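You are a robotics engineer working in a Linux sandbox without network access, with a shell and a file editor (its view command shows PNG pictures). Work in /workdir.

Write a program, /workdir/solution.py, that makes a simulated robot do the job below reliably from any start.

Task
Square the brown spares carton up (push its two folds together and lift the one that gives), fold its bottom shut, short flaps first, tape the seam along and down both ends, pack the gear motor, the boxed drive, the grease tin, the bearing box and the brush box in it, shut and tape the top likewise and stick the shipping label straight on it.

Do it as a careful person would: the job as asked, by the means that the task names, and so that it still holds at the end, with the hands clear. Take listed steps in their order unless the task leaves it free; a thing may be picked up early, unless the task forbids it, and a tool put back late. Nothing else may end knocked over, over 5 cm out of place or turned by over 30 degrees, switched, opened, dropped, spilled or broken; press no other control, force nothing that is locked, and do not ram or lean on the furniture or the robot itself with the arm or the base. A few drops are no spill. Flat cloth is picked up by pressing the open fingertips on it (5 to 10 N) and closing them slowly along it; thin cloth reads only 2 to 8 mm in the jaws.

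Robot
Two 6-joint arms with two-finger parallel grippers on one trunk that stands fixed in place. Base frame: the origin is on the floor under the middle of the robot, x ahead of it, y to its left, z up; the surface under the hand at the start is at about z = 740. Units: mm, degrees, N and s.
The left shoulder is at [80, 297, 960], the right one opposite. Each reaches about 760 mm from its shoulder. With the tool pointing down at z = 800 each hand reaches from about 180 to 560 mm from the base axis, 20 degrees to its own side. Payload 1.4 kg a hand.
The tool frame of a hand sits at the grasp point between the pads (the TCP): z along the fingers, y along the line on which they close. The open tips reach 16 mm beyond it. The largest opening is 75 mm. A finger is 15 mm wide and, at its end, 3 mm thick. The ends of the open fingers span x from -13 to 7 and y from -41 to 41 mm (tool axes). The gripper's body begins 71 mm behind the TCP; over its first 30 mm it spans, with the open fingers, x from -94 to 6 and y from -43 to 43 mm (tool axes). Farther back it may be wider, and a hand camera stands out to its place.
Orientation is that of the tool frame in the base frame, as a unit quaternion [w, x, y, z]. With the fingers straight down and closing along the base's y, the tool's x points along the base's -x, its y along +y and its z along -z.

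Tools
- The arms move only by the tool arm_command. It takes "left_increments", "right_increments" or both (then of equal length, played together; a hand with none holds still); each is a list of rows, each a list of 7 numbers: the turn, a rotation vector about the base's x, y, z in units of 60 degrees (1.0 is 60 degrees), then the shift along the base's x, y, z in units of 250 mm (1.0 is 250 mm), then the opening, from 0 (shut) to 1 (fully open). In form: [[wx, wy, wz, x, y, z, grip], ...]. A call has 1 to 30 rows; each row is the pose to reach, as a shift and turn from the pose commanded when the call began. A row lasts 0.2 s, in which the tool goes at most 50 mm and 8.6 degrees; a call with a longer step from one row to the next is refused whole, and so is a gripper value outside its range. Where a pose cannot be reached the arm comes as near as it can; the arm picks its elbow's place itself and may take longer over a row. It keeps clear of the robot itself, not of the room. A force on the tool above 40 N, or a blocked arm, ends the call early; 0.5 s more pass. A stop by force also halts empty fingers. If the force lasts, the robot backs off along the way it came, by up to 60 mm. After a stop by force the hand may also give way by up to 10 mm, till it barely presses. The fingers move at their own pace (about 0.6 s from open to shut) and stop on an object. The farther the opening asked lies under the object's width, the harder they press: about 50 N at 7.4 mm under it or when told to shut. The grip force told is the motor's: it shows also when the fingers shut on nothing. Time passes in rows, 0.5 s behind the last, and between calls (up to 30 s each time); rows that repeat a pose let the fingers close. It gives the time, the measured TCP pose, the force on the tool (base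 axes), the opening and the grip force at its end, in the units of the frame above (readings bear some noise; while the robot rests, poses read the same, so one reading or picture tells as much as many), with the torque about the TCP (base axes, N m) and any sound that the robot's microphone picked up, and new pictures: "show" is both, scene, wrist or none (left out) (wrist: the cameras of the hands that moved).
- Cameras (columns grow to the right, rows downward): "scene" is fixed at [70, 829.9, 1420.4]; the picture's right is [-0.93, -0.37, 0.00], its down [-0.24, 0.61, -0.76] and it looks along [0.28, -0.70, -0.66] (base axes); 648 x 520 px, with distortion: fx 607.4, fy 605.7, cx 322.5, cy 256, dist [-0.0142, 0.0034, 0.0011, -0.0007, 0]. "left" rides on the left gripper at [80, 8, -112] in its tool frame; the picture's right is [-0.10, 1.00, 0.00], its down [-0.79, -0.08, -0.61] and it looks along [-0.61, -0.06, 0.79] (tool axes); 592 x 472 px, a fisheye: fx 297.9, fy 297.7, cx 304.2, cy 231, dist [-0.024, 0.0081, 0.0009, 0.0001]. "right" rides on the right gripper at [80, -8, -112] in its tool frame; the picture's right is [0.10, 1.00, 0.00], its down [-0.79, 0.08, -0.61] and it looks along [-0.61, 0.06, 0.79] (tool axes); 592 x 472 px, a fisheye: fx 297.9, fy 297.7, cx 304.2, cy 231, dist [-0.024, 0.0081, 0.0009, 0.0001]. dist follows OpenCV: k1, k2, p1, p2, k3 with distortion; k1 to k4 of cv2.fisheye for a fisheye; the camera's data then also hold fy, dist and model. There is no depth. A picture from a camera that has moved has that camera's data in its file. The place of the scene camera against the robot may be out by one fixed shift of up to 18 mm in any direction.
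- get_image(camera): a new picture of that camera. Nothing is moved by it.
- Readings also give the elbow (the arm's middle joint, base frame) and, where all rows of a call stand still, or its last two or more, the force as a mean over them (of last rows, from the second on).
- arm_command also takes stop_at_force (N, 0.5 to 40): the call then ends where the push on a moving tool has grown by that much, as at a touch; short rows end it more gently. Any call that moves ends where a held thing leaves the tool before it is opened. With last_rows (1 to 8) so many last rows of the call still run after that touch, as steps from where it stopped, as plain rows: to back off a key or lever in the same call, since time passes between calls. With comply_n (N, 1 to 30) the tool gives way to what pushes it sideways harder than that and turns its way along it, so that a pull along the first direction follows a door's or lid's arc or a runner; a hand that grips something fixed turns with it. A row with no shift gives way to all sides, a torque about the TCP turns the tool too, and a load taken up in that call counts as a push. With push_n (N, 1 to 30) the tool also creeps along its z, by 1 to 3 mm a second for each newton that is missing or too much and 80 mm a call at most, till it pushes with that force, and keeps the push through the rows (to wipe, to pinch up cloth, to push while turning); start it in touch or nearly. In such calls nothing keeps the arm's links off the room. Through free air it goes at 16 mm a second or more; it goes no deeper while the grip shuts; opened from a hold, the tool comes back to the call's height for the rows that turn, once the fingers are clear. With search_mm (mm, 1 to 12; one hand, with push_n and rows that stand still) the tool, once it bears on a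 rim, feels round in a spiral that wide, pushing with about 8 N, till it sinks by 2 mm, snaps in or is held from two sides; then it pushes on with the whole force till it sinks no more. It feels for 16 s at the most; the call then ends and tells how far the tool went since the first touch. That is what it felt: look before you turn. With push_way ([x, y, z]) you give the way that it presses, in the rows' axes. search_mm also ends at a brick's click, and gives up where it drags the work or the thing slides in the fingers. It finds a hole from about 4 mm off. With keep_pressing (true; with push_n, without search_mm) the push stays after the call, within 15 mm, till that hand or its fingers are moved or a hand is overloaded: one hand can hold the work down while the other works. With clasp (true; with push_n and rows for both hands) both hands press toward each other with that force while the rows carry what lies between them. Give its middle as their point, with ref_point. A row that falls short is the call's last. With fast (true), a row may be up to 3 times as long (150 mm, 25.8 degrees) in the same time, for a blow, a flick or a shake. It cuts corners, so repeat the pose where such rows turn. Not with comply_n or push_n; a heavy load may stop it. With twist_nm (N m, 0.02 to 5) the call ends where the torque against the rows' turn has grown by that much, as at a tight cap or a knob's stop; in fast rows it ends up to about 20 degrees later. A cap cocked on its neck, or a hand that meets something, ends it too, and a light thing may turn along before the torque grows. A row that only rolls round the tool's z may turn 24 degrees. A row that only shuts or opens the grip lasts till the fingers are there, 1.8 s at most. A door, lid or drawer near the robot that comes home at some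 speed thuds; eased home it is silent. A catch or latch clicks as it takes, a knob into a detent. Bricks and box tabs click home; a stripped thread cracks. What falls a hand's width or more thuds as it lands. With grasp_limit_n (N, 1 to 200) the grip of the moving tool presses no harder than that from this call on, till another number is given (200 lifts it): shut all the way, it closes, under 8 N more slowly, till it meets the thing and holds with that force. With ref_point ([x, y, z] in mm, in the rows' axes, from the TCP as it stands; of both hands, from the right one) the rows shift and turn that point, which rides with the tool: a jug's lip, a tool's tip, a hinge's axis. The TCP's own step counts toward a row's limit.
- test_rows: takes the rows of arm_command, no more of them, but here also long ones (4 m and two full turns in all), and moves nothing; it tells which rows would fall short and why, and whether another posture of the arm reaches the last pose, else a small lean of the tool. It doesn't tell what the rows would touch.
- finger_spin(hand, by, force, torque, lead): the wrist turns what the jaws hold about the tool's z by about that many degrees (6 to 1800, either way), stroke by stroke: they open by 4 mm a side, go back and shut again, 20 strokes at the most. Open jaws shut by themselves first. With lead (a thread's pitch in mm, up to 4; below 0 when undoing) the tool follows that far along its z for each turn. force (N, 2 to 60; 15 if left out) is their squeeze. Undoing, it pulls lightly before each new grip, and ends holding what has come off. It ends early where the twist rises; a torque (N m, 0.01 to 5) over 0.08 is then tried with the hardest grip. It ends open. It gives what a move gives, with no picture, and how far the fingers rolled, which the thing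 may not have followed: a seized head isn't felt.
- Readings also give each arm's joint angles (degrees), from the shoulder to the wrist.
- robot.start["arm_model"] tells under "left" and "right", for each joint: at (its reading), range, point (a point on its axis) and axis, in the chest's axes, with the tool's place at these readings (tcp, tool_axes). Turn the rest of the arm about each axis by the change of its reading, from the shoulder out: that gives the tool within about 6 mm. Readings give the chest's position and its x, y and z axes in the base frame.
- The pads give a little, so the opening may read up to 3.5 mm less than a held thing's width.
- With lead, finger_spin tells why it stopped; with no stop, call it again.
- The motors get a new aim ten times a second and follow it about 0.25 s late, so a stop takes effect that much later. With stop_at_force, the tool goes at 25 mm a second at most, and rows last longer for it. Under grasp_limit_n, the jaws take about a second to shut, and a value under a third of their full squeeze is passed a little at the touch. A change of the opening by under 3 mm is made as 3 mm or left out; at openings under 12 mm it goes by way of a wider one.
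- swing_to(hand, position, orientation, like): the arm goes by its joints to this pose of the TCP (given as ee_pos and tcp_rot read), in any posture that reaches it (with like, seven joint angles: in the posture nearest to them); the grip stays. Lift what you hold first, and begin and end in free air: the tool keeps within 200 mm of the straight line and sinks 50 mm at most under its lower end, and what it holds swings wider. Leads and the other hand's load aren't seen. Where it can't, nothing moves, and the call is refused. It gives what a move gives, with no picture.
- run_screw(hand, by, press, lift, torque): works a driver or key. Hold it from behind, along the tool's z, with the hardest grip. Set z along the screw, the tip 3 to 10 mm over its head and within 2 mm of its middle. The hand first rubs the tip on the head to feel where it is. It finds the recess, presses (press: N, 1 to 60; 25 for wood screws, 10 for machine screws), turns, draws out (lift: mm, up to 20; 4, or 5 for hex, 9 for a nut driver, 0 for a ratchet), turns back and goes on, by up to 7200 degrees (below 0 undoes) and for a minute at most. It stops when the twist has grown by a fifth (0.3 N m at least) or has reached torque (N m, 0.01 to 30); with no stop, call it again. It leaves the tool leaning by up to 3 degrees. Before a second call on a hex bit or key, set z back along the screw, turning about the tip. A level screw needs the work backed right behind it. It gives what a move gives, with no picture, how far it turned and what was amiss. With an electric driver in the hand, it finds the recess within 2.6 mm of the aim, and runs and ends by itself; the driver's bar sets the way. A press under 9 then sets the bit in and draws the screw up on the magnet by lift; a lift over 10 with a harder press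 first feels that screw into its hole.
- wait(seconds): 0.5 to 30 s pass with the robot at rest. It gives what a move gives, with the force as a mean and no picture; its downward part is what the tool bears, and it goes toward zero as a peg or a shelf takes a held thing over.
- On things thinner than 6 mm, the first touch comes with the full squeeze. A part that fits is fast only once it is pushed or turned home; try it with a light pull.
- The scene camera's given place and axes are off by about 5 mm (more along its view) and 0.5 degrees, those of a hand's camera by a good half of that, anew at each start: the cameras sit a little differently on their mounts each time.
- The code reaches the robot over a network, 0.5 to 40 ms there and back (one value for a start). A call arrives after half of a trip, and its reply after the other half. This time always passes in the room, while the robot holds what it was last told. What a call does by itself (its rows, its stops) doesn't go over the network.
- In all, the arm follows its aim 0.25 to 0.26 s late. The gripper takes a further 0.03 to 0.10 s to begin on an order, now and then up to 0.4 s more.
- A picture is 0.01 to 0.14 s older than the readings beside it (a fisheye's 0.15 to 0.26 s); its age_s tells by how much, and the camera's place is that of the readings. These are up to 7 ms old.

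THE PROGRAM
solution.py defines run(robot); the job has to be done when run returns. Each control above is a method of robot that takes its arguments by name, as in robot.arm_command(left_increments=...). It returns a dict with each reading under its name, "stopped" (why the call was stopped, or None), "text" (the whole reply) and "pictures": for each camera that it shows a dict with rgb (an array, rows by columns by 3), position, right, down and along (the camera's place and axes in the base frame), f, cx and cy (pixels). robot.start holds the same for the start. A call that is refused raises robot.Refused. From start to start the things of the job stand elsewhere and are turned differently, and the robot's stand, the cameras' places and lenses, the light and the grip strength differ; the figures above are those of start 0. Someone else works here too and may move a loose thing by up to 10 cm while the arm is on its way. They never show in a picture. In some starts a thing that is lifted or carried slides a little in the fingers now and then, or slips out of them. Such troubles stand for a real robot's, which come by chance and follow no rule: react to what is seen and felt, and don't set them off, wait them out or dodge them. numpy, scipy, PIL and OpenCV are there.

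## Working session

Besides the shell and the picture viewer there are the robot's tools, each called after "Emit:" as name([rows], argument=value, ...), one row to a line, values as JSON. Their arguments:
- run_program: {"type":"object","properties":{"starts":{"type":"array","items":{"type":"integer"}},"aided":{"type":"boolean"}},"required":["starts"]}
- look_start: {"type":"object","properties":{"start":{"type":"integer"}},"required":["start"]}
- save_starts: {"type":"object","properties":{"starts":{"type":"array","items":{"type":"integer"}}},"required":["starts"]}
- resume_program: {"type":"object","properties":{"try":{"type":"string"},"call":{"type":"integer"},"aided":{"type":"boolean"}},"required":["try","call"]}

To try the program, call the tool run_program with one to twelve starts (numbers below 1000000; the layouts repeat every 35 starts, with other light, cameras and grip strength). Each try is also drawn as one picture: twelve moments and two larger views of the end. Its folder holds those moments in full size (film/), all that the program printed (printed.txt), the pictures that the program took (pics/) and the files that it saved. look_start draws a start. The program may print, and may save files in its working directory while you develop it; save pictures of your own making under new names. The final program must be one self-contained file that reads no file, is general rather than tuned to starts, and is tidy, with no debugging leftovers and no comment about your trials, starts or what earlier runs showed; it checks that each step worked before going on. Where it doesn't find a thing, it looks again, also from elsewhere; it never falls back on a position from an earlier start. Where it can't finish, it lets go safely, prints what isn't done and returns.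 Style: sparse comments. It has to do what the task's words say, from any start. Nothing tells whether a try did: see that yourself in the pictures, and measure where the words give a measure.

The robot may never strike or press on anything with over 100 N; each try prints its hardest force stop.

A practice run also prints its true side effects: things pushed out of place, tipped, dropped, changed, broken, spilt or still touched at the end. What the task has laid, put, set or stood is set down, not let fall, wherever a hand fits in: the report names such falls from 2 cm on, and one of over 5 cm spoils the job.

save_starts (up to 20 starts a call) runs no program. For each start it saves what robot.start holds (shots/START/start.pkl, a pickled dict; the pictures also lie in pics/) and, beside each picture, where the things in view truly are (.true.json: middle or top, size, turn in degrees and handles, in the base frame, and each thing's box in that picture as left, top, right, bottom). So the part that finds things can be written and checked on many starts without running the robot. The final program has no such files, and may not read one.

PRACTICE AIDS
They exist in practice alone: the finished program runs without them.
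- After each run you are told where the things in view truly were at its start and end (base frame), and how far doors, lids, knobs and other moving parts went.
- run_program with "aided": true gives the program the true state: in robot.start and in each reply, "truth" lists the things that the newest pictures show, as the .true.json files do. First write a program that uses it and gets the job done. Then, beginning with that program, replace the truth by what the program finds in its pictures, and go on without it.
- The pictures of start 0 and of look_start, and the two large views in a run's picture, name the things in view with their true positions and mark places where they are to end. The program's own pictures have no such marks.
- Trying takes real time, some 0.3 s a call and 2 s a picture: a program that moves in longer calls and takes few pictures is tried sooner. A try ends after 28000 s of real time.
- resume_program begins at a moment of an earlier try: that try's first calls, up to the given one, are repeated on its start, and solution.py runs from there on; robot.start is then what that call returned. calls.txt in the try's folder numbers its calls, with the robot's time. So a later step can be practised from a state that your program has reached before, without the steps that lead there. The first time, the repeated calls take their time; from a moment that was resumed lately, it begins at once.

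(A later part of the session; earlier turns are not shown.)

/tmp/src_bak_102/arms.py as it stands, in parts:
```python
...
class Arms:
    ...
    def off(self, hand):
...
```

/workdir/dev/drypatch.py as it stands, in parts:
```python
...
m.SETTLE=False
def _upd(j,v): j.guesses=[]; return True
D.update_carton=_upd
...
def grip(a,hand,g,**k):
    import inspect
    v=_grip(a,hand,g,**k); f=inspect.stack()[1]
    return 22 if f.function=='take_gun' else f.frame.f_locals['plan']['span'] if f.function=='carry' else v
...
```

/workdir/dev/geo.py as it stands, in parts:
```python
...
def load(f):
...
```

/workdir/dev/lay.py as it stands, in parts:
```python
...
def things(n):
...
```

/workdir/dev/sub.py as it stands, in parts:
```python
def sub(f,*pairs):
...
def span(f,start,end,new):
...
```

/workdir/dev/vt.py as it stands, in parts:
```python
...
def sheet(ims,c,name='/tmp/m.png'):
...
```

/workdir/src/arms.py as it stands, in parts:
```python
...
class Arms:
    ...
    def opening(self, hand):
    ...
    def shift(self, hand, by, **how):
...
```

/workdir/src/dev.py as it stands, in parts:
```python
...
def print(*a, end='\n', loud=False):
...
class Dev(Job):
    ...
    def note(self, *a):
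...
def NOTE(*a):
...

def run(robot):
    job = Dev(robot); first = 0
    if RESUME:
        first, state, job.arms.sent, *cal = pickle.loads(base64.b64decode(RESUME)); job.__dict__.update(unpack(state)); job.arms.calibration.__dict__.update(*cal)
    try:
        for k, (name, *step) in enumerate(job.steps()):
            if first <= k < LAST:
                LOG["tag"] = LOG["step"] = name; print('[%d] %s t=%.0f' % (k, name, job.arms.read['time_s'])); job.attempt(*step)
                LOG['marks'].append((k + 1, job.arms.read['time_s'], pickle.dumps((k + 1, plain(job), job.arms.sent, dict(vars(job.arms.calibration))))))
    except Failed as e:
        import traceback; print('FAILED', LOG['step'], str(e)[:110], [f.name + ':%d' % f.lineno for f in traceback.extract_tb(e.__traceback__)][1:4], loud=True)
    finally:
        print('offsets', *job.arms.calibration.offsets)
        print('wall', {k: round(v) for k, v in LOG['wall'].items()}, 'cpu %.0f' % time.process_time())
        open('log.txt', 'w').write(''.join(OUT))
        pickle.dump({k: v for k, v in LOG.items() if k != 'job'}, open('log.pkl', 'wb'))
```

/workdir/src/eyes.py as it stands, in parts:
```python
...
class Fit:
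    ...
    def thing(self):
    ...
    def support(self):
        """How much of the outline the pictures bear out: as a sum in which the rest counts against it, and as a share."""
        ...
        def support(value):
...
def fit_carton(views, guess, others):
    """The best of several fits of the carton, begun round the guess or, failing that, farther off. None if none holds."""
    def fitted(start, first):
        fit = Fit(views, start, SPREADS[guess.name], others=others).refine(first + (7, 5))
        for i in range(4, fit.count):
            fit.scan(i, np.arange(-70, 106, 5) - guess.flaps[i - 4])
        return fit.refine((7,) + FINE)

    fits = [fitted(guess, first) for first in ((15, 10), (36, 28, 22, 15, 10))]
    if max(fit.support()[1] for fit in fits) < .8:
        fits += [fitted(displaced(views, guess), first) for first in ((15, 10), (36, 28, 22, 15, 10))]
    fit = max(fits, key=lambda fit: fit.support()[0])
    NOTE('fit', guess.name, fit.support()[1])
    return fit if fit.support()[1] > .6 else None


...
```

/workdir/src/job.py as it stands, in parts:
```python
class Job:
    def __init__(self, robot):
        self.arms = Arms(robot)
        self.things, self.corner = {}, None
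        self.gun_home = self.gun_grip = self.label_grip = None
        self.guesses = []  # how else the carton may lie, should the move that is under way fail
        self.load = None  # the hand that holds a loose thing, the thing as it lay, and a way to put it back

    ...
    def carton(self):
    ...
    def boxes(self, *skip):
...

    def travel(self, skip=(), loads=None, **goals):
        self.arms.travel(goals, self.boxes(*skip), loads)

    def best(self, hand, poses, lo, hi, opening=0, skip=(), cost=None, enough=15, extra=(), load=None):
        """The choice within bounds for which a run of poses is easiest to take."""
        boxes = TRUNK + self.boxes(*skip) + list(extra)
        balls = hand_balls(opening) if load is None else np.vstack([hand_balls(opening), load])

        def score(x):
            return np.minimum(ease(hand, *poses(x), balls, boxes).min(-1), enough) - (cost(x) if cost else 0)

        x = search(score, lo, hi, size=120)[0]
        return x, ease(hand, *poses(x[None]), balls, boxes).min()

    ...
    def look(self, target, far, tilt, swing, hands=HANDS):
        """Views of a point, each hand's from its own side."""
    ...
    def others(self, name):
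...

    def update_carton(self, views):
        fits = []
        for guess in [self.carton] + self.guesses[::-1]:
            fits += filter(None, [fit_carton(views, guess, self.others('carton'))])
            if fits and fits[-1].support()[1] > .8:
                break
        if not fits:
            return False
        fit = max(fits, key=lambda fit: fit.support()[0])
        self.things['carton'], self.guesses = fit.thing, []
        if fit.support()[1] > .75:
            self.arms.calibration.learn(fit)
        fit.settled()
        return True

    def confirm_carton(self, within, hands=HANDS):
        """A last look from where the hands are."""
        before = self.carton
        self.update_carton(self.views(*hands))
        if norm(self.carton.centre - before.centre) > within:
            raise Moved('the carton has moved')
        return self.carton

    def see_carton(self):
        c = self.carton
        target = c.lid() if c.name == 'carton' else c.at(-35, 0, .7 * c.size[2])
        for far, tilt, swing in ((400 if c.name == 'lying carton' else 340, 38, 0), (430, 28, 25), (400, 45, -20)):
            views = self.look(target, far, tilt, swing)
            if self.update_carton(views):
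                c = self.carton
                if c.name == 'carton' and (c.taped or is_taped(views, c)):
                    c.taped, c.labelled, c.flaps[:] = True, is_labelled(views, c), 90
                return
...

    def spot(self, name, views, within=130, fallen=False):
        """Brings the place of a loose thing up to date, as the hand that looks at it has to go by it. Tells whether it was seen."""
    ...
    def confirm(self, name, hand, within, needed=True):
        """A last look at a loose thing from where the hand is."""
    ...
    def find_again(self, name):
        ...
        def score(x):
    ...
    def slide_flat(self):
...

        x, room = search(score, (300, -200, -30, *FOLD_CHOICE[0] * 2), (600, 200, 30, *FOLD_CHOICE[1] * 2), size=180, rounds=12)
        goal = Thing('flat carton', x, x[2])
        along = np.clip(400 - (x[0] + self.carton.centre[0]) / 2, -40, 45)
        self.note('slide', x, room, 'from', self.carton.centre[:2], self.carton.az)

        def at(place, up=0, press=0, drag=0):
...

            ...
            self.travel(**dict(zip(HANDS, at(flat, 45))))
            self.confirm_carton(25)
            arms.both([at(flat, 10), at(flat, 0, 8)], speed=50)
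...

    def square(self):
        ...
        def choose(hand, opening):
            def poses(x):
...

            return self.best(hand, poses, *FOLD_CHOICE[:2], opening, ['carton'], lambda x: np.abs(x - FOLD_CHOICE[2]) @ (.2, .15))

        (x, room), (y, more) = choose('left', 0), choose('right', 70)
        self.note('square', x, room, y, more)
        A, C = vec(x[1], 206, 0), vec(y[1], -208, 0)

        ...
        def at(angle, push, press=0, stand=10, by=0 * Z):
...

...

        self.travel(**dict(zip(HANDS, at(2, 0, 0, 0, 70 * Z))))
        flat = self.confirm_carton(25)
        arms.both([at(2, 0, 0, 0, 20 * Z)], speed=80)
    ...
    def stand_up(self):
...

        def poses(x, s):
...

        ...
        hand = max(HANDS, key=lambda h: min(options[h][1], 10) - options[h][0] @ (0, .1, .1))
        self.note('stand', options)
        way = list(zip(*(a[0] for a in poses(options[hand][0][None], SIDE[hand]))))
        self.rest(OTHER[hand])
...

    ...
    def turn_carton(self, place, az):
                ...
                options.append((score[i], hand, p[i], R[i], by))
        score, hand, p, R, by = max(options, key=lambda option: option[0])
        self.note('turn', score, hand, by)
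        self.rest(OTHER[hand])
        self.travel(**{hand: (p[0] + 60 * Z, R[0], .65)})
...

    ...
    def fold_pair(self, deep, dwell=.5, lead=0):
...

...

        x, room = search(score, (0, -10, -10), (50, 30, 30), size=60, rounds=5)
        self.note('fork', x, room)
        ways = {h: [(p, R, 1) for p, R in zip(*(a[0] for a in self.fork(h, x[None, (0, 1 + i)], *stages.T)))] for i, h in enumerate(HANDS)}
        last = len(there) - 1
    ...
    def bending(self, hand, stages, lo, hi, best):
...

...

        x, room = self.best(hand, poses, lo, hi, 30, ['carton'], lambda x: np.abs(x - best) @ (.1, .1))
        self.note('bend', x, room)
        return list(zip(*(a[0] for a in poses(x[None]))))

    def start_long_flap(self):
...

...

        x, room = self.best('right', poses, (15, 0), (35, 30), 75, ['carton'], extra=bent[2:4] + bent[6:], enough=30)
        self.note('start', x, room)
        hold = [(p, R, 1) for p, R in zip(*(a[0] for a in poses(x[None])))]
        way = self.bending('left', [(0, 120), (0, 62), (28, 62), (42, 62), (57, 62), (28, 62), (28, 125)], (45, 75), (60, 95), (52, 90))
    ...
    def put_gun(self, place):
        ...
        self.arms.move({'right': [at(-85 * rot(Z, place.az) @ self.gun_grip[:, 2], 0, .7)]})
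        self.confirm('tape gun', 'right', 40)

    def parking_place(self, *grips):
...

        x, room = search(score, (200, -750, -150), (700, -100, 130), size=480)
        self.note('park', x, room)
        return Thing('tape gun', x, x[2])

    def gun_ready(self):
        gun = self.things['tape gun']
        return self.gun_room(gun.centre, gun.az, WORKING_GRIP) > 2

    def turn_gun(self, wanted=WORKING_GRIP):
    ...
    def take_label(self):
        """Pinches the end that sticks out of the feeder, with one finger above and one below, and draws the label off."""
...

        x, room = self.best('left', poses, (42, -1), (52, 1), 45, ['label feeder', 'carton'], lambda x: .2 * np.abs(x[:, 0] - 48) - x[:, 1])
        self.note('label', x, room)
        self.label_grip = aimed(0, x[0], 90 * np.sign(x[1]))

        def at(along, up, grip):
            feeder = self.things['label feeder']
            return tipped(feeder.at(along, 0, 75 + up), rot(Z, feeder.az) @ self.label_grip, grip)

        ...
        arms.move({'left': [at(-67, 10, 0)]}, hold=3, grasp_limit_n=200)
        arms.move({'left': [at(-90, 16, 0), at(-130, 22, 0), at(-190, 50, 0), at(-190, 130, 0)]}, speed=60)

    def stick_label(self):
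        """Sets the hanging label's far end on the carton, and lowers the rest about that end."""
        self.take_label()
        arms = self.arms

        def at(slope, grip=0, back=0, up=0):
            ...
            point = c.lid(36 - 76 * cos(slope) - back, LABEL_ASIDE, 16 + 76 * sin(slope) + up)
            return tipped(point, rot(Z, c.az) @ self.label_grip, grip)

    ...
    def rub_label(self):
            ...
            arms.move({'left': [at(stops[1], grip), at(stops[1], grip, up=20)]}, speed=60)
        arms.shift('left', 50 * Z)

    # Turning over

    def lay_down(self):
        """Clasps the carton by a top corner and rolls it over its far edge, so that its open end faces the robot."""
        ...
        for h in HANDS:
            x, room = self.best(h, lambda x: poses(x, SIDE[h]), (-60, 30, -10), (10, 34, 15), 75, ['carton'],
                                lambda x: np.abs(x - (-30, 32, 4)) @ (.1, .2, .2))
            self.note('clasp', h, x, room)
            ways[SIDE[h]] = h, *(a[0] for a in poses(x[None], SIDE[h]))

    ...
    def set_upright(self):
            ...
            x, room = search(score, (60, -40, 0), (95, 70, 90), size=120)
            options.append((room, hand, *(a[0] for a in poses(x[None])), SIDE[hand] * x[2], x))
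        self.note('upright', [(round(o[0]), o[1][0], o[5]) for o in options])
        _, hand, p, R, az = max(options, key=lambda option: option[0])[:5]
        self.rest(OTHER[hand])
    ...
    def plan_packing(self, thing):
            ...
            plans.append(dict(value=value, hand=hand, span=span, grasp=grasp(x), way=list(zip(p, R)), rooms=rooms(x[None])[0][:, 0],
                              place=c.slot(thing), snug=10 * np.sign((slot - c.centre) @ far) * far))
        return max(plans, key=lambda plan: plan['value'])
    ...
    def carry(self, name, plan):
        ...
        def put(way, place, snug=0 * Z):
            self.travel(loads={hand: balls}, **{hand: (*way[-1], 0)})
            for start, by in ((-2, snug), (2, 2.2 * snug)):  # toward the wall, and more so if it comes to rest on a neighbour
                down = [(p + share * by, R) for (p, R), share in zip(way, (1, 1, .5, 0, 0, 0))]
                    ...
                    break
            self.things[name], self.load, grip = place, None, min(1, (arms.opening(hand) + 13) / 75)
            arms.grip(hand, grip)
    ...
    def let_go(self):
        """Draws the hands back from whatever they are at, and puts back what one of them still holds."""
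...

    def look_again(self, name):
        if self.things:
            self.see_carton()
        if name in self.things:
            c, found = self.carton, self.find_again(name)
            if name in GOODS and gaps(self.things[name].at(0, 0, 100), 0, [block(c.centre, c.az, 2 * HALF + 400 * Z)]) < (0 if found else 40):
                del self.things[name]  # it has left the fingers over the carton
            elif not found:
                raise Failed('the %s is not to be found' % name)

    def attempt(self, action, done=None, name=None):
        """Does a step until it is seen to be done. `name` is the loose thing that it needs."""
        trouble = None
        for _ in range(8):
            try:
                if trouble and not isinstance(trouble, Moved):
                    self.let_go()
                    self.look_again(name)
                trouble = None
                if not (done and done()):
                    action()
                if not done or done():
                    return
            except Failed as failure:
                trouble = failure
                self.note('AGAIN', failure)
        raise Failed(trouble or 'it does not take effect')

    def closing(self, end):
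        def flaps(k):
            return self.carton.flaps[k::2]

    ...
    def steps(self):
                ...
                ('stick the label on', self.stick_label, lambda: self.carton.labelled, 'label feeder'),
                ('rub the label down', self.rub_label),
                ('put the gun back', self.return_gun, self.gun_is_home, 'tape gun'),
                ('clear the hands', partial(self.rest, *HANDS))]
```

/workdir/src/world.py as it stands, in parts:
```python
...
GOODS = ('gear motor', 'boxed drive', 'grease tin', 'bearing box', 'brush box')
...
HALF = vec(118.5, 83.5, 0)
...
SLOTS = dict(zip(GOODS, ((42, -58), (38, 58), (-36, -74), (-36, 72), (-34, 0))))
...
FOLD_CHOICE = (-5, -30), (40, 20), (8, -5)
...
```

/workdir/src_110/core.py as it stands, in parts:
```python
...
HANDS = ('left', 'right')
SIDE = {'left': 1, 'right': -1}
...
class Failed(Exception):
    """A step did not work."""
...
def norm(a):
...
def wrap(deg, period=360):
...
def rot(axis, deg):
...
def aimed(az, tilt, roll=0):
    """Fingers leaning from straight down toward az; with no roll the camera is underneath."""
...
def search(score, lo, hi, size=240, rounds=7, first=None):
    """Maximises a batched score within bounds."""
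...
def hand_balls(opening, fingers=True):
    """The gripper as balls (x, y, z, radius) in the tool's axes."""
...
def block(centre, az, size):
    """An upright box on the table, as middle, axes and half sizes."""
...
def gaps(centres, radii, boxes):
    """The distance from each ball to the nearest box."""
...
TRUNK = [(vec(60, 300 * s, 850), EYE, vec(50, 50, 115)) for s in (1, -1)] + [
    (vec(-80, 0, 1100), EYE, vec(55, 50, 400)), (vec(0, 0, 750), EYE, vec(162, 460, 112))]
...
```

```bash
cd /workdir; cat dev/tapescan.py | head -30; sed -n '/\[7\]/,/\[8\]/p' runs/111_start7/log.txt | cut -c1-150; cat dev/legs.py
```

```text
# least joint room and arm-to-arm gap of the taping moves, over the carton's places
import sys; sys.argv=['','108_start27','19','0']
exec(open('/workdir/dev/replay.py').read())
REC=[]
def move(self,ways,speed=120,turn=35,hold=0,**o):
    rows=self.rows(ways,speed,turn); fr=sys._getframe(1)
    while fr.f_code.co_name not in('tape','<module>','hold_shut'): fr=fr.f_back
    n=len(next(iter(rows.values()))); B={}
    for h in HANDS:
        rr=rows.get(h,[self.sent[h]]*n); P,Q=(np.array([a[i] for a in rr]) for i in (0,1)); q,room=joints_for(h,P,Q)
        balls=hand_balls(75*rr[-1][2]); C,rad=arm_balls(h,q,np.vstack([balls,job.gun_load()['right']]) if h=='right' else balls); B[h]=C,rad
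        if h in ways: REC.append(('joint '+h,min(joints_for(h,w[0],w[1])[1] for w in ways[h]),fr.f_lineno))
        sent[h]=self.sent[h]=rr[-1]
    (a,ra),(b,rb)=B.values(); REC.append(('gap',(norm(a[:,:,None]-b[:,None])-ra[:,None]-rb).min(),fr.f_lineno))
    r.put(); self.read.update(r.start)
Arms.move=move
def travel(s,skip=(),loads=None,**goals):
    for h,g in goals.items(): sent[h]=s.arms.sent[h]=s.arms.calibration.command(h,*g)
    r.put(); s.arms.read.update(r.start)
Dev.travel=travel; Dev.note=lambda *a:0; Dev.gun_ready=lambda s:True; Dev.put_gun=lambda s,p:0; Dev.see_carton=lambda s:0
def take(s,g): s.gun_grip=g; travel(s,right=(vec(300,-350,1000),aimed(0,20),0))
Dev.take_gun=take; job.arms.calibration.offsets*=0
job.gun_grip=WORKING_GRIP
for hinge in (STANDING,UPRIGHT):
  for x,y in ((405,-40),(405,0),(405,40),(455,0),(455,70)):
    print(hinge,x,y,end=': ')
    for az in range(-44,1,6):
        REC.clear(); job.things['carton']=Carton((x,y),az,hinge,(90,50,90,50)); job.tape()
        m={k:min(v[1] for v in REC if v[0]==k) for k in('joint left','joint right','gap')}
        print('%d(%d %d %d)'%(az,*m.values()),end=' ')
[7] tape the bottom t=229
  spot moved [ 1. -4.] -1 tape(-33,-13,-1)
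  ~ gripped gun in hand: centre [35.9 -2.5  2.1] handle [36.6 -5.9  2.1] 21.8 55.0
  ~ held c[425.  14. 871.] az-25 tip0 lean0 w[90.0] bb=90 fb=89 lb=90 rb=90 l[ 56. -48.  59.] r[ -9.   3. -19.]
    roller 0.86;  aim [ 0.  2. -1.] true [-0.3 12.1 -3.2]
  [160 -40   0] [156.3  -0.4 -40.7] [ 1.  0. -2.]
  [131.5 -40.    0.   -6. ] [123.2  -4.9 -47.2] [ 1.  0. -2.]
  [131.5 -40.    0.   -8. ] [119.9  -3.7 -46.6] [ 0.6  8.3 -2. ]
  ~ wall c[418.  19. 871.] az-25 tip0 lean0 w[90.0] bb=90 fb=90 lb=90 rb=90 l[ 50. -43.  59.] r[ 43. -28.  -4.]
  [102  13   8   0   7] [97.2 -0.5 11.7] [ 0.6  8.3 -2. ]
  ~ top c[418.  19. 871.] az-25 tip0 lean0 w[90.0] bb=90 fb=90 lb=90 rb=90 l[ 50. -43.  59.] r[ 1.  2. 25.]
    roller 0.89;  aim [ 0. -3. -7.] true [17.9  5.  -2.8]
  [32 13 12  0  7] [40.5 -0.  14.9] [-0.7  8.5  1. ]
  [-85  13  48   0   7] [-79.8  -2.   17.6] [-0.7  8.5  1. ]
  ~ pinned c[406.  25. 871.] az-25 tip0 lean-0 w[90.0] bb=90 fb=90 lb=90 rb=90 l[ 61. -48.  84.] r[ 6. -1. 32.]
  [-120   13   48    0    6] [-114.1   -3.5   14.1] [2.3 5.  1. ]
  [-158  -18   48] [-159.2   -1.8  -19.4] [2.3 5.  1. ]
  [-131.5  -18.    48.     5. ] [-143.9    2.8  -19.2] [2.3 5.  1. ]
  [-131.5  -47.    48.     6. ] [-132.5    4.3  -37.4] [11.3 13.5  1.3]
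  [-131.5  -43.    26.     6. ] [-133.4    3.8  -42.4] [11.3 13.5  1.3]
  ~ cut c[408.  23. 871.] az-24 tip0 lean-0 w[90.0] bb=90 fb=90 lb=90 rb=90 l[ 63. -50.  85.] r[-34.  20. -34.]
  [-165  -40   30] [-166.7   -3.7  -45.1] [11.3 13.5  1.3]
  [-160   45   40] [-161.4   -1.6   37.5] [11.3 13.5  1.3]
  spot moved [ 4. -4.] 0 tape(-29,-10,-1)
    fit carton 0.79;  seen moved [-19.  12.] 2 cart(-6,-6,-2) sh0 [81. 90. 85. 93.] | c[405.  24. 871.] az-23 tip0 lean-0 w[90.0] bb=90 fb=90 lb=90 rb
[8] lay the carton down t=334
# legs.py RUNGLOB: rectified end walls after the bottom and the top taping, and the top with the label
exec(open('/workdir/dev/vt.py').read())
rows=[]
for d in sorted(sum((glob.glob('/workdir/runs/%s/log.pkl'%a) for a in sys.argv[1:]),[])):
    L=pickle.load(open(d,'rb')); M={m[0]:m[1] for m in L['marks']}
    if 22 not in M: continue
    ims=[]
    for lo,hi,what in ((M[7],M[8],'near'),(M[10]-9,M[11],'left'),(M[10]-9,M[11],'right'),(M[19],M[20],'near'),(M[20],M[21],'top')):
        best=None
        for s in L['shots']:
            if lo<s['time']<=hi+.1 and s['tag'].startswith('look/see'):
                c=belief(s)['things']['carton']
                if c.name!='carton': continue
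                k=c.facing({'near':-X,'left':Y,'right':-Y,'top':X}[what]); v=view(s); n=Z if what=='top' else c.out(k); mid=c.lid() if what=='top' else c.crease(k)-50*Z
                sc=unit(s['position']-mid)@n+s['time']*1e-4
                if best is None or sc>best[0]: best=sc,v,c,k,s
        _,v,c,k,s=best; c=copy(c)
        if what in('near','top'): c.flaps=c.flaps*0+90
        f=fit_carton([v],c,[])
        if f: f.settled(); c=f.thing
        a,e=np.meshgrid(np.arange(-130,130,1.),np.arange(-10,170,1.))
        P=c.lid(a,80-e) if what=='top' else c.centre+118.5*c.out(k)+a[...,None]*c.out(k+1)+(c.hinge-TABLE+3.5-e[...,None])*Z
        im=np.ascontiguousarray(np.uint8(cv2.remap(v.shot['rgb'],np.float32(v.project(P)),None,cv2.INTER_CUBIC))[...,::-1])
        im=np.uint8(np.clip(im*150./np.percentile(im[20:100,60:200],80),0,255))
        if what!='top':
            for y in (0,25,50,75,100): cv2.line(im,(20,10+y),(44,10+y),(255,255,0),1)
        cv2.putText(im,d.split('/')[-2][4:]+' '+what,(2,176),0,.4,(0,255,255),1); ims.append(im)
    rows+=ims
sheet(rows,5)
```

```bash
cd /workdir; python dev/legs.py '111_start*' > /dev/null; python -c "
import cv2; im=cv2.imread('/tmp/m.png'); h=im.shape[0]//2; import numpy as np
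cv2.imwrite('/tmp/m.png',cv2.resize(np.hstack([im[:h],im[h:]]),None,fx=.62,fy=.62,interpolation=cv2.INTER_AREA))"
```

```text
(no output)
```

View /tmp/m.png

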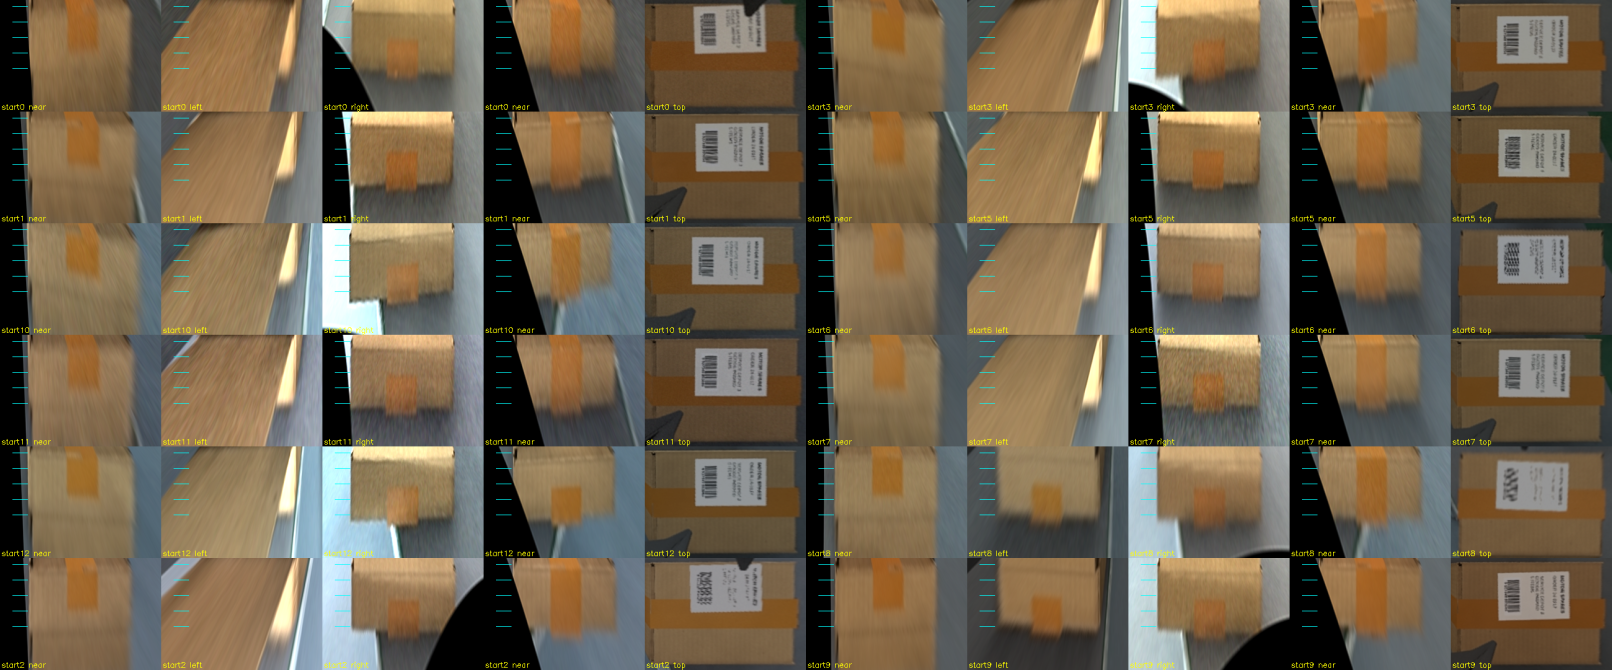

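```bash
cd /workdir; grep -h "    label" runs/11[01]_*/log.txt | grep -v "\[8[0-9][0-9]\., 8[6-9]\|9[0-9][0-9]" | awk '{$1="";print}' | sed 's/  */ /g' | cut -c1-40 | tr '\n' ';' | cut -c1-1800; cat > /tmp/t36.py <<'EOF'
exec(open('/workdir/dev/vt.py').read())
ims=[]
L=pickle.load(open('/workdir/runs/111_start12/log.pkl','rb')); M={m[0]:m[1] for m in L['marks']}
for s in L['shots']:
    if M[20]-1<s['time']<=M[20]+.1:
        ims.append(np.ascontiguousarray(cv2.imdecode(s['rgb'],1)[::-1,::-1,::-1]))
im=cv2.imread('/workdir/start0/pics/000_scene.png'); ims.append(cv2.resize(im[250:520,0:340],(592,472)))
sheet(ims,3)
EOF
python /tmp/t36.py
```

```text
 [ 4.6 39.8 105. ] 1.4000834176253747 [8; [ 4. 38.1 105. ] 0.1302457577727516 [84; [ 2.8 31.6 105. ] -0.7082880566784553 [; [ 7. 24.5 105. ] -1.0227408383256353 [8; [ 4.5 33. 105. ] 0.37830508567784094 [8; [ 2.9 41. 105. ] 1.0012338073183642 [84; [ 5.2 24.4 105. ] -0.6448620536786684 [; [ 1.8 33.5 105. ] 0.6341687312323678 [8; [ 8.2 266.3 75. ] 36.183067348614 [814.; [ 8.2 266.3 75. ] 36.18306734861399 [81; [ 0.7 28.3 105. ] -1.4277045878457386 [; [ 3.5 29.1 105. ] 1.338877523005074 [84;
```

View /tmp/m.png

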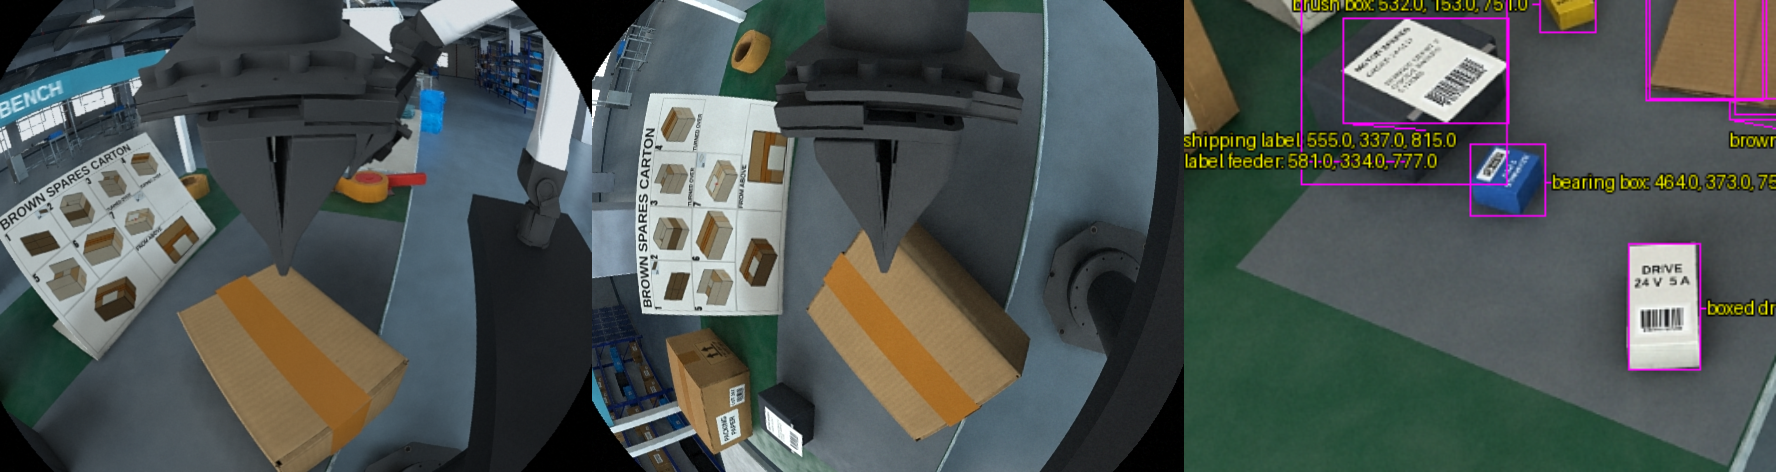

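```bash
cd /workdir; cat src/mk.py; cat > /tmp/e5.py <<'EOF'
exec(open('/workdir/dev/sub.py').read())
sub('eyes.py',("""farther off. None if none holds.\"\"\"""","""farther off.\"\"\""""),
("""    fit = max(fits, key=lambda fit: fit.support()[0])
    NOTE('fit', guess.name, fit.support()[1])
    return fit if fit.support()[1] > .6 else None
""","""    NOTE('fit', guess.name, max(fits, key=lambda fit: fit.support()[0]).support()[1])
    return max(fits, key=lambda fit: fit.support()[0])
"""))
span('job.py',"    def update_carton(self, views):","        self.things['carton'], self.guesses = fit.thing, []",'''    def update_carton(self, views, least=.6):
        """Brings the carton's place and flaps up to date, if at least that share of its outline is seen."""
        fits = []
        for guess in [self.carton] + self.guesses[::-1]:
            fits.append(fit_carton(views, guess, self.others('carton')))
            if fits[-1].support()[1] > .8:
                break
        fit = max((fit for fit in fits if fit.support()[1] > least), key=lambda fit: fit.support()[0], default=None)
        if not fit:
            return False
''')
sub('job.py',
("""        for far, tilt, swing in ((400 if c.name == 'lying carton' else 340, 38, 0), (430, 28, 25), (400, 45, -20)):
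            views = self.look(target, far, tilt, swing)
            if self.update_carton(views):
""","""        for far, tilt, swing, least in ((400 if c.name == 'lying carton' else 340, 38, 0, .73), (430, 28, 25, .67), (400, 45, -20, .6)):
            views = self.look(target, far, tilt, swing)
            if self.update_carton(views, least):
"""),
("""    def confirm_carton(self, within, hands=HANDS):""","""    def confirm_carton(self):"""),
("""        self.update_carton(self.views(*hands))
        if norm(self.carton.centre - before.centre) > within:""","""        self.update_carton(self.views(*HANDS))
        if norm(self.carton.centre - before.centre) > 25:"""),
("            self.confirm_carton(25)","            self.confirm_carton()"),
("flat = self.confirm_carton(25)","flat = self.confirm_carton()"),
("""        self.confirm('tape gun', 'right', 40)
""","""        if not self.spot('tape gun', self.views('right')):
            raise Failed('the gun is not where it was put')
"""),
("snug=10 * np.sign((slot - c.centre) @ far) * far))","snug=np.sign(SLOTS[thing.name]) @ np.stack([10 * far, 6 * left])))"),
("# toward the wall, and more so","# toward the walls, and more so"),
("""            self.things[name], self.load, grip = place, None,""","""            if arms.opening(hand) < 12:
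                raise Failed('the %s has left the fingers' % name)
            self.things[name], self.load, grip = place, None,"""),
("""        arms.shift('left', 50 * Z)
""","""        arms.shift('left', 50 * Z)
        self.see_carton()
        if not self.carton.labelled:
            raise Failed('the label has come off')
"""),
("""        gun = self.things['tape gun']
        return norm(gun.centre - self.gun_home.centre) < 28 and abs(wrap(gun.az - self.gun_home.az)) < 15
""","""        gun, home = self.things['tape gun'], self.gun_home
        return not home or norm(gun.centre - home.centre) < 28 and abs(wrap(gun.az - home.az)) < 15
"""),
# unused results
("        x, room = search(score, (300, -200, -30, *FOLD_CHOICE[0] * 2), (600, 200, 30, *FOLD_CHOICE[1] * 2), size=180, rounds=12)","        x = search(score, (300, -200, -30, *FOLD_CHOICE[0] * 2), (600, 200, 30, *FOLD_CHOICE[1] * 2), size=180, rounds=12)[0]"),
("self.note('slide', x, room, ","self.note('slide', x, "),
("""np.abs(x - FOLD_CHOICE[2]) @ (.2, .15))

        (x, room), (y, more) = choose('left', 0), choose('right', 70)
        self.note('square', x, room, y, more)
""","""np.abs(x - FOLD_CHOICE[2]) @ (.2, .15))[0]

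        x, y = choose('left', 0), choose('right', 70)
"""),
("""        self.note('stand', options)
""",""),
("""        score, hand, p, R, by = max(options, key=lambda option: option[0])
        self.note('turn', score, hand, by)
""","""        _, hand, p, R, by = max(options, key=lambda option: option[0])
        self.note('turn', _, hand, by)
"""),
("""        x, room = search(score, (0, -10, -10), (50, 30, 30), size=60, rounds=5)
        self.note('fork', x, room)
""","""        x = search(score, (0, -10, -10), (50, 30, 30), size=60, rounds=5)[0]
        self.note('fork', x, score(x[None]))
"""),
("""        x, room = self.best(hand, poses, lo, hi, 30, ['carton'], lambda x: np.abs(x - best) @ (.1, .1))
        self.note('bend', x, room)
""","""        x = self.best(hand, poses, lo, hi, 30, ['carton'], lambda x: np.abs(x - best) @ (.1, .1))[0]
"""),
("""        x, room = self.best('right', poses, (15, 0), (35, 30), 75, ['carton'], extra=bent[2:4] + bent[6:], enough=30)
        self.note('start', x, room)
""","""        x = self.best('right', poses, (15, 0), (35, 30), 75, ['carton'], extra=bent[2:4] + bent[6:], enough=30)[0]
"""),
("""        x, room = search(score, (200, -750, -150), (700, -100, 130), size=480)
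        self.note('park', x, room)
""","""        x = search(score, (200, -750, -150), (700, -100, 130), size=480)[0]
        self.note('park', x, score(x[None]))
"""),
("""        x, room = self.best('left', poses, (42, -1), (52, 1), 45, ['label feeder', 'carton'], lambda x: .2 * np.abs(x[:, 0] - 48) - x[:, 1])
        self.note('label', x, room)
        self.label_grip = aimed(0, x[0], 90 * np.sign(x[1]))
""","""        lean, side = self.best('left', poses, (42, -1), (52, 1), 45, ['label feeder', 'carton'], lambda x: .2 * np.abs(x[:, 0] - 48) - x[:, 1])[0]
        grip_axes = aimed(0, lean, 90 * np.sign(side))
"""),
("rot(Z, feeder.az) @ self.label_grip, grip)","rot(Z, feeder.az) @ grip_axes, grip)"),
("""at(-190, 130, 0)]}, speed=60)
""","""at(-190, 130, 0)]}, speed=60)
        return grip_axes
"""),
("""        self.take_label()
        arms = self.arms
""","""        arms, grip_axes = self.arms, self.take_label()
"""),
("rot(Z, c.az) @ self.label_grip, grip)","rot(Z, c.az) @ grip_axes, grip)"),
("self.gun_home = self.gun_grip = self.label_grip = None","self.gun_home = self.gun_grip = None"),
("""            x, room = self.best(h, lambda x: poses(x, SIDE[h]), (-60, 30, -10), (10, 34, 15), 75, ['carton'],
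                                lambda x: np.abs(x - (-30, 32, 4)) @ (.1, .2, .2))
            self.note('clasp', h, x, room)
""","""            x = self.best(h, partial(poses, s=SIDE[h]), (-60, 30, -10), (10, 34, 15), 75, ['carton'],
                          lambda x: np.abs(x - (-30, 32, 4)) @ (.1, .2, .2))[0]
"""),
("SIDE[hand] * x[2], x))\n        self.note('upright', [(round(o[0]), o[1][0], o[5]) for o in options])","SIDE[hand] * x[2]))\n        self.note('upright', [(round(o[0]), o[1][0], o[4]) for o in options])"),
("max(options, key=lambda option: option[0])[:5]","max(options, key=lambda option: option[0])"),
("enough=15, extra=(), load=None):","enough=15, extra=()):"),
("""        boxes = TRUNK + self.boxes(*skip) + list(extra)
        balls = hand_balls(opening) if load is None else np.vstack([hand_balls(opening), load])
""","""        boxes, balls = TRUNK + self.boxes(*skip) + list(extra), hand_balls(opening)
"""),
("""    def travel(self, skip=(), loads=None, **goals):
        self.arms.travel(goals, self.boxes(*skip), loads)""","""    def travel(self, loads=None, **goals):
        self.arms.travel(goals, self.boxes(), loads)"""),
)
span('job.py',"    def look_again(self, name):","    def closing(self, end):",'''    def look_again(self, name):
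        """Looks how things stand after a mishap. Tells whether the named thing is accounted for."""
        if self.things:
            self.see_carton()
        if name not in self.things:
            return True
        c, found = self.carton, self.find_again(name)
        if name in GOODS and gaps(self.things[name].at(0, 0, 100), 0, [block(c.centre, c.az, 2 * HALF + 400 * Z)]) < (0 if found else 40):
            del self.things[name]  # it has left the fingers over the carton
        return found

    def attempt(self, action, done=None, name=None):
        """Does a step until it is seen to be done. `name` is the loose thing that it needs."""
        trouble = None
        for _ in range(8):
            try:
                if trouble and not isinstance(trouble, Moved):
                    self.let_go()
                    if not self.look_again(name) and not done():
                        raise Failed('the %s is not to be found' % name)
                trouble = None
                if not (done and done()):
                    action()
                if not done or done():
                    return
            except Failed as failure:
                trouble = failure
                self.note('AGAIN', failure)
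        raise Failed(trouble or 'it does not take effect')

''')
sub('job.py',("""                ('rub the label down', self.rub_label),
                ('put the gun back', self.return_gun, self.gun_is_home, 'tape gun'),
                ('clear the hands', partial(self.rest, *HANDS))]
""","""                ('rub the label down', self.rub_label)]

    def tidying(self):
        return [('put the gun back', self.return_gun, self.gun_is_home, 'tape gun'), ('clear the hands', partial(self.rest, *HANDS))]

    def go_through(self, steps):
        for k, (_, *step) in enumerate(steps):
            try:
                self.attempt(*step)
            except Failed as failure:
                print('Stopped, since %s. Not done: %s.' % (failure, '; '.join(name for name, *_ in steps[k:])))
                with suppress(Failed):
                    self.let_go()
                return
"""))
open('/workdir/src/final.py','w').write('''

def run(robot):
    job = Job(robot)
    job.go_through(job.steps())
    if 'tape gun' in job.things:
        job.go_through(job.tidying())
''')
sub('dev.py',("enumerate(job.steps())","enumerate(job.steps() + job.tidying())"),
("""    def update_carton(self, views):
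        g = self.carton; fit = Job.update_carton(self, views);""","""    def best(self, hand, *a, **k):
        x, room = Job.best(self, hand, *a, **k); print('  ' + sys._getframe(1).f_code.co_name, hand[0], x, round(room)); return x, room
    def update_carton(self, views, *a):
        g = self.carton; fit = Job.update_carton(self, views, *a);"""))
EOF
python /tmp/e5.py; sed -i 's/def _upd(j,v)/def _upd(j,v,*a)/' dev/drypatch.py; sed -i 's/        if f: f.settled(); c=f.thing/        if f.support()[1]>.6: f.settled(); c=f.thing/' dev/legs.py; sed -i "s/v=_grip(a,hand,g,\*\*k); f=inspect.stack()\[1\]/v=_grip(a,hand,g,**k); f=inspect.stack()[1]; a.robot.held=40 if f.function=='carry' else 2.7/" dev/drypatch.py; cd src; ./mk.py -w -p 5; cd ..; python dev/dry.py 0 | tail -32 | cut -c1-150
```

```text
#!/usr/bin/env python3
# mk.py [-r RUN STEP] [-l LAST] [-w] [extra.py]: builds the practice solution.py
import sys,glob,pickle,base64,os,py_compile
os.chdir('/workdir/src'); a=sys.argv[1:]; res=''; last=99
if '-r' in a:
    i=a.index('-r'); d=sorted(glob.glob('/workdir/runs/%s*'%a[i+1]))[0]; m=[m for m in pickle.load(open(d+'/log.pkl','rb'))['marks'] if m[0]==int(a[i+2])][0]
    res=base64.b64encode(m[2]).decode(); print(d.split('/')[-1],'call',[l.split()[0] for l in open(d+'/calls.txt') if l.split()[0].isdigit() and abs(float(l.split()[1])-m[1])<.06][-1])
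if '-l' in a: last=int(a[a.index('-l')+1])
fs=[f for f in ('core.py','arms.py','world.py','eyes.py','job.py','dev.py') if os.path.exists(f)]+[f for f in a if f.endswith('.py')]
open('/workdir/solution.py','w').write(''.join(open(f).read() for f in fs)+'\nRESUME=%r\nLAST=%d\nWATCH=%r\nSETTLE=%r\nPATIENCE=%d\n'%(res,last,'-w' in a,'-s' in a,int(a[a.index('-p')+1]) if '-p' in a else 4))
py_compile.compile('/workdir/solution.py',doraise=True)
  fork [29.1  0.8  0.6] [12.8]
[17] start a long top flap t=547
  turn 13.1 left 66.1
  start_long_flap r [30.8 13.3] 9
  bending l [52.  81.9] 15
[18] fold the long top flaps t=601
  fork [13.3  9.4  0.1] [13.1]
[19] tape the top t=620
  [160 -40   0] [181.3  13.8 -10.9] [0. 0. 0.]
  [131.5 -40.    0.   -6. ] [ 61.3  -5.7 -32.6] [0. 0. 0.]
  [131.5 -40.    0.   -8. ] [ 37.7  -5.5 -52.2] [-12.1  68.6   8.8]
  [102  13   8   0   7] [ 90.3 -15.8 -13.8] [-12.1  68.6   8.8]
  [32 13 12  0  7] [ 21.6 -19.  -16.6] [-38.7  71.   10.6]
  [-85  13  48   0   7] [-90.4 -11.9 -16.5] [-38.7  71.   10.6]
  [-120   13   48    0    6] [-121.5   -8.8  -11.5] [-59.6  91.7  12.9]
  [-158  -18   48] [-152.   -11.8  -36. ] [-59.6  91.7  12.9]
  [-131.5  -18.    48.     5. ] [-124.9  -16.1  -43.7] [-59.6  91.7  12.9]
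  [-131.5  -47.    48.     6. ] [-120.5  -28.4  -88.6] [-64.8  87.6  12.9]
  [-131.5  -43.    26.     6. ] [-128.1  -14.1  -61.2] [-64.8  87.6  12.9]
  [-165  -40   30] [-160.6  -11.1  -53.9] [-64.8  87.6  12.9]
  [-160   45   40] [-161.7   10.5   70.4] [-64.8  87.6  12.9]
[20] stick the label on t=717
  take_label l [46.7  1. ] 15
[21] rub the label down t=747
[22] put the gun back t=786
  grip 20.0 0.0 28.0
[23] clear the hands t=805
offsets [0. 0. 0. 0. 0. 0. 0. 0. 0.] [0. 0. 0. 0. 0. 0. 0. 0. 0.]
wall {'arm_command': 0, 'wait': 0} cpu 31
  !! REACH ('tape the bottom', 'right') 0 [222. 107. 932.] [ 81.  27. 150. -88. 112. -56.]
  !! REACH ('tape the top', 'right') -1 [182. 111. 826.] [ 83.  42. 149. -89. 107. -37.]
  sim 806 s, cpu 31 s
```

```bash
cd /workdir/src; cat > mkfinal.py <<'EOF'
#!/usr/bin/env python3
# builds the final solution.py (or the file given) and lists unused names
import re,ast,sys,os,builtins,py_compile
os.chdir('/workdir/src'); out=sys.argv[1] if sys.argv[1:] else '/workdir/solution.py'
src=''.join(open(f).read() for f in ('core.py','arms.py','world.py','eyes.py','job.py','final.py'))
src=''.join(l for l in src.splitlines(True) if not re.match(r'\s*(self\.note|self\.watch|NOTE)\(',l))
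open(out,'w').write(src); py_compile.compile(out,doraise=True); T=ast.parse(src)
loads=lambda n:{x.id for x in ast.walk(n) if isinstance(x,ast.Name) and isinstance(x.ctx,ast.Load)}
stores=lambda n:{x.id for x in ast.walk(n) if isinstance(x,ast.Name) and isinstance(x.ctx,ast.Store)}|{a.arg for x in ast.walk(n) if isinstance(x,ast.arguments) for a in x.args+[x.vararg,x.kwarg] if a}|{x.name for x in ast.walk(n) if isinstance(x,(ast.FunctionDef,ast.ClassDef,ast.ExceptHandler)) and x is not n and x.name}
attrs={x.attr for x in ast.walk(T) if isinstance(x,ast.Attribute) and isinstance(x.ctx,ast.Load)}
imports={(a.asname or a.name) for x in T.body if isinstance(x,(ast.Import,ast.ImportFrom)) for a in x.names}
glob_=imports|{x.name for x in T.body if isinstance(x,(ast.FunctionDef,ast.ClassDef))}|{n for x in T.body if isinstance(x,ast.Assign) for t in x.targets for n in stores(t)}
print('unused globals',glob_-loads(T)-{'run'})
for top in T.body:
    for f in (top.body if isinstance(top,ast.ClassDef) else [top]):
        if isinstance(f,ast.FunctionDef):
            u=stores(f)-loads(f)-{'_','self'}; m=loads(f)-stores(f)-glob_-set(dir(builtins))
            if u or m: print(f.name,'unused',u,'missing',m)
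            if f is not top and f.name not in attrs and not f.name.startswith('__'): print('unused method',f.name)
print('unused attrs',{x.attr for x in ast.walk(T) if isinstance(x,ast.Attribute) and isinstance(x.ctx,ast.Store)}-attrs)
L=src.split('\n'); print(len(L),'lines; longest',max(map(len,L)),'; over 140:',sum(len(l)>140 for l in L))
EOF
chmod +x mkfinal.py; ./mkfinal.py /tmp/final.py; ./mk.py -w -p 6; cp -r /workdir/src /workdir/src_112
```

```text
unused globals set()
__init__ unused {'rows'} missing set()
tape unused set() missing {'speed'}
unused attrs set()
1974 lines; longest 185 ; over 140: 32
```

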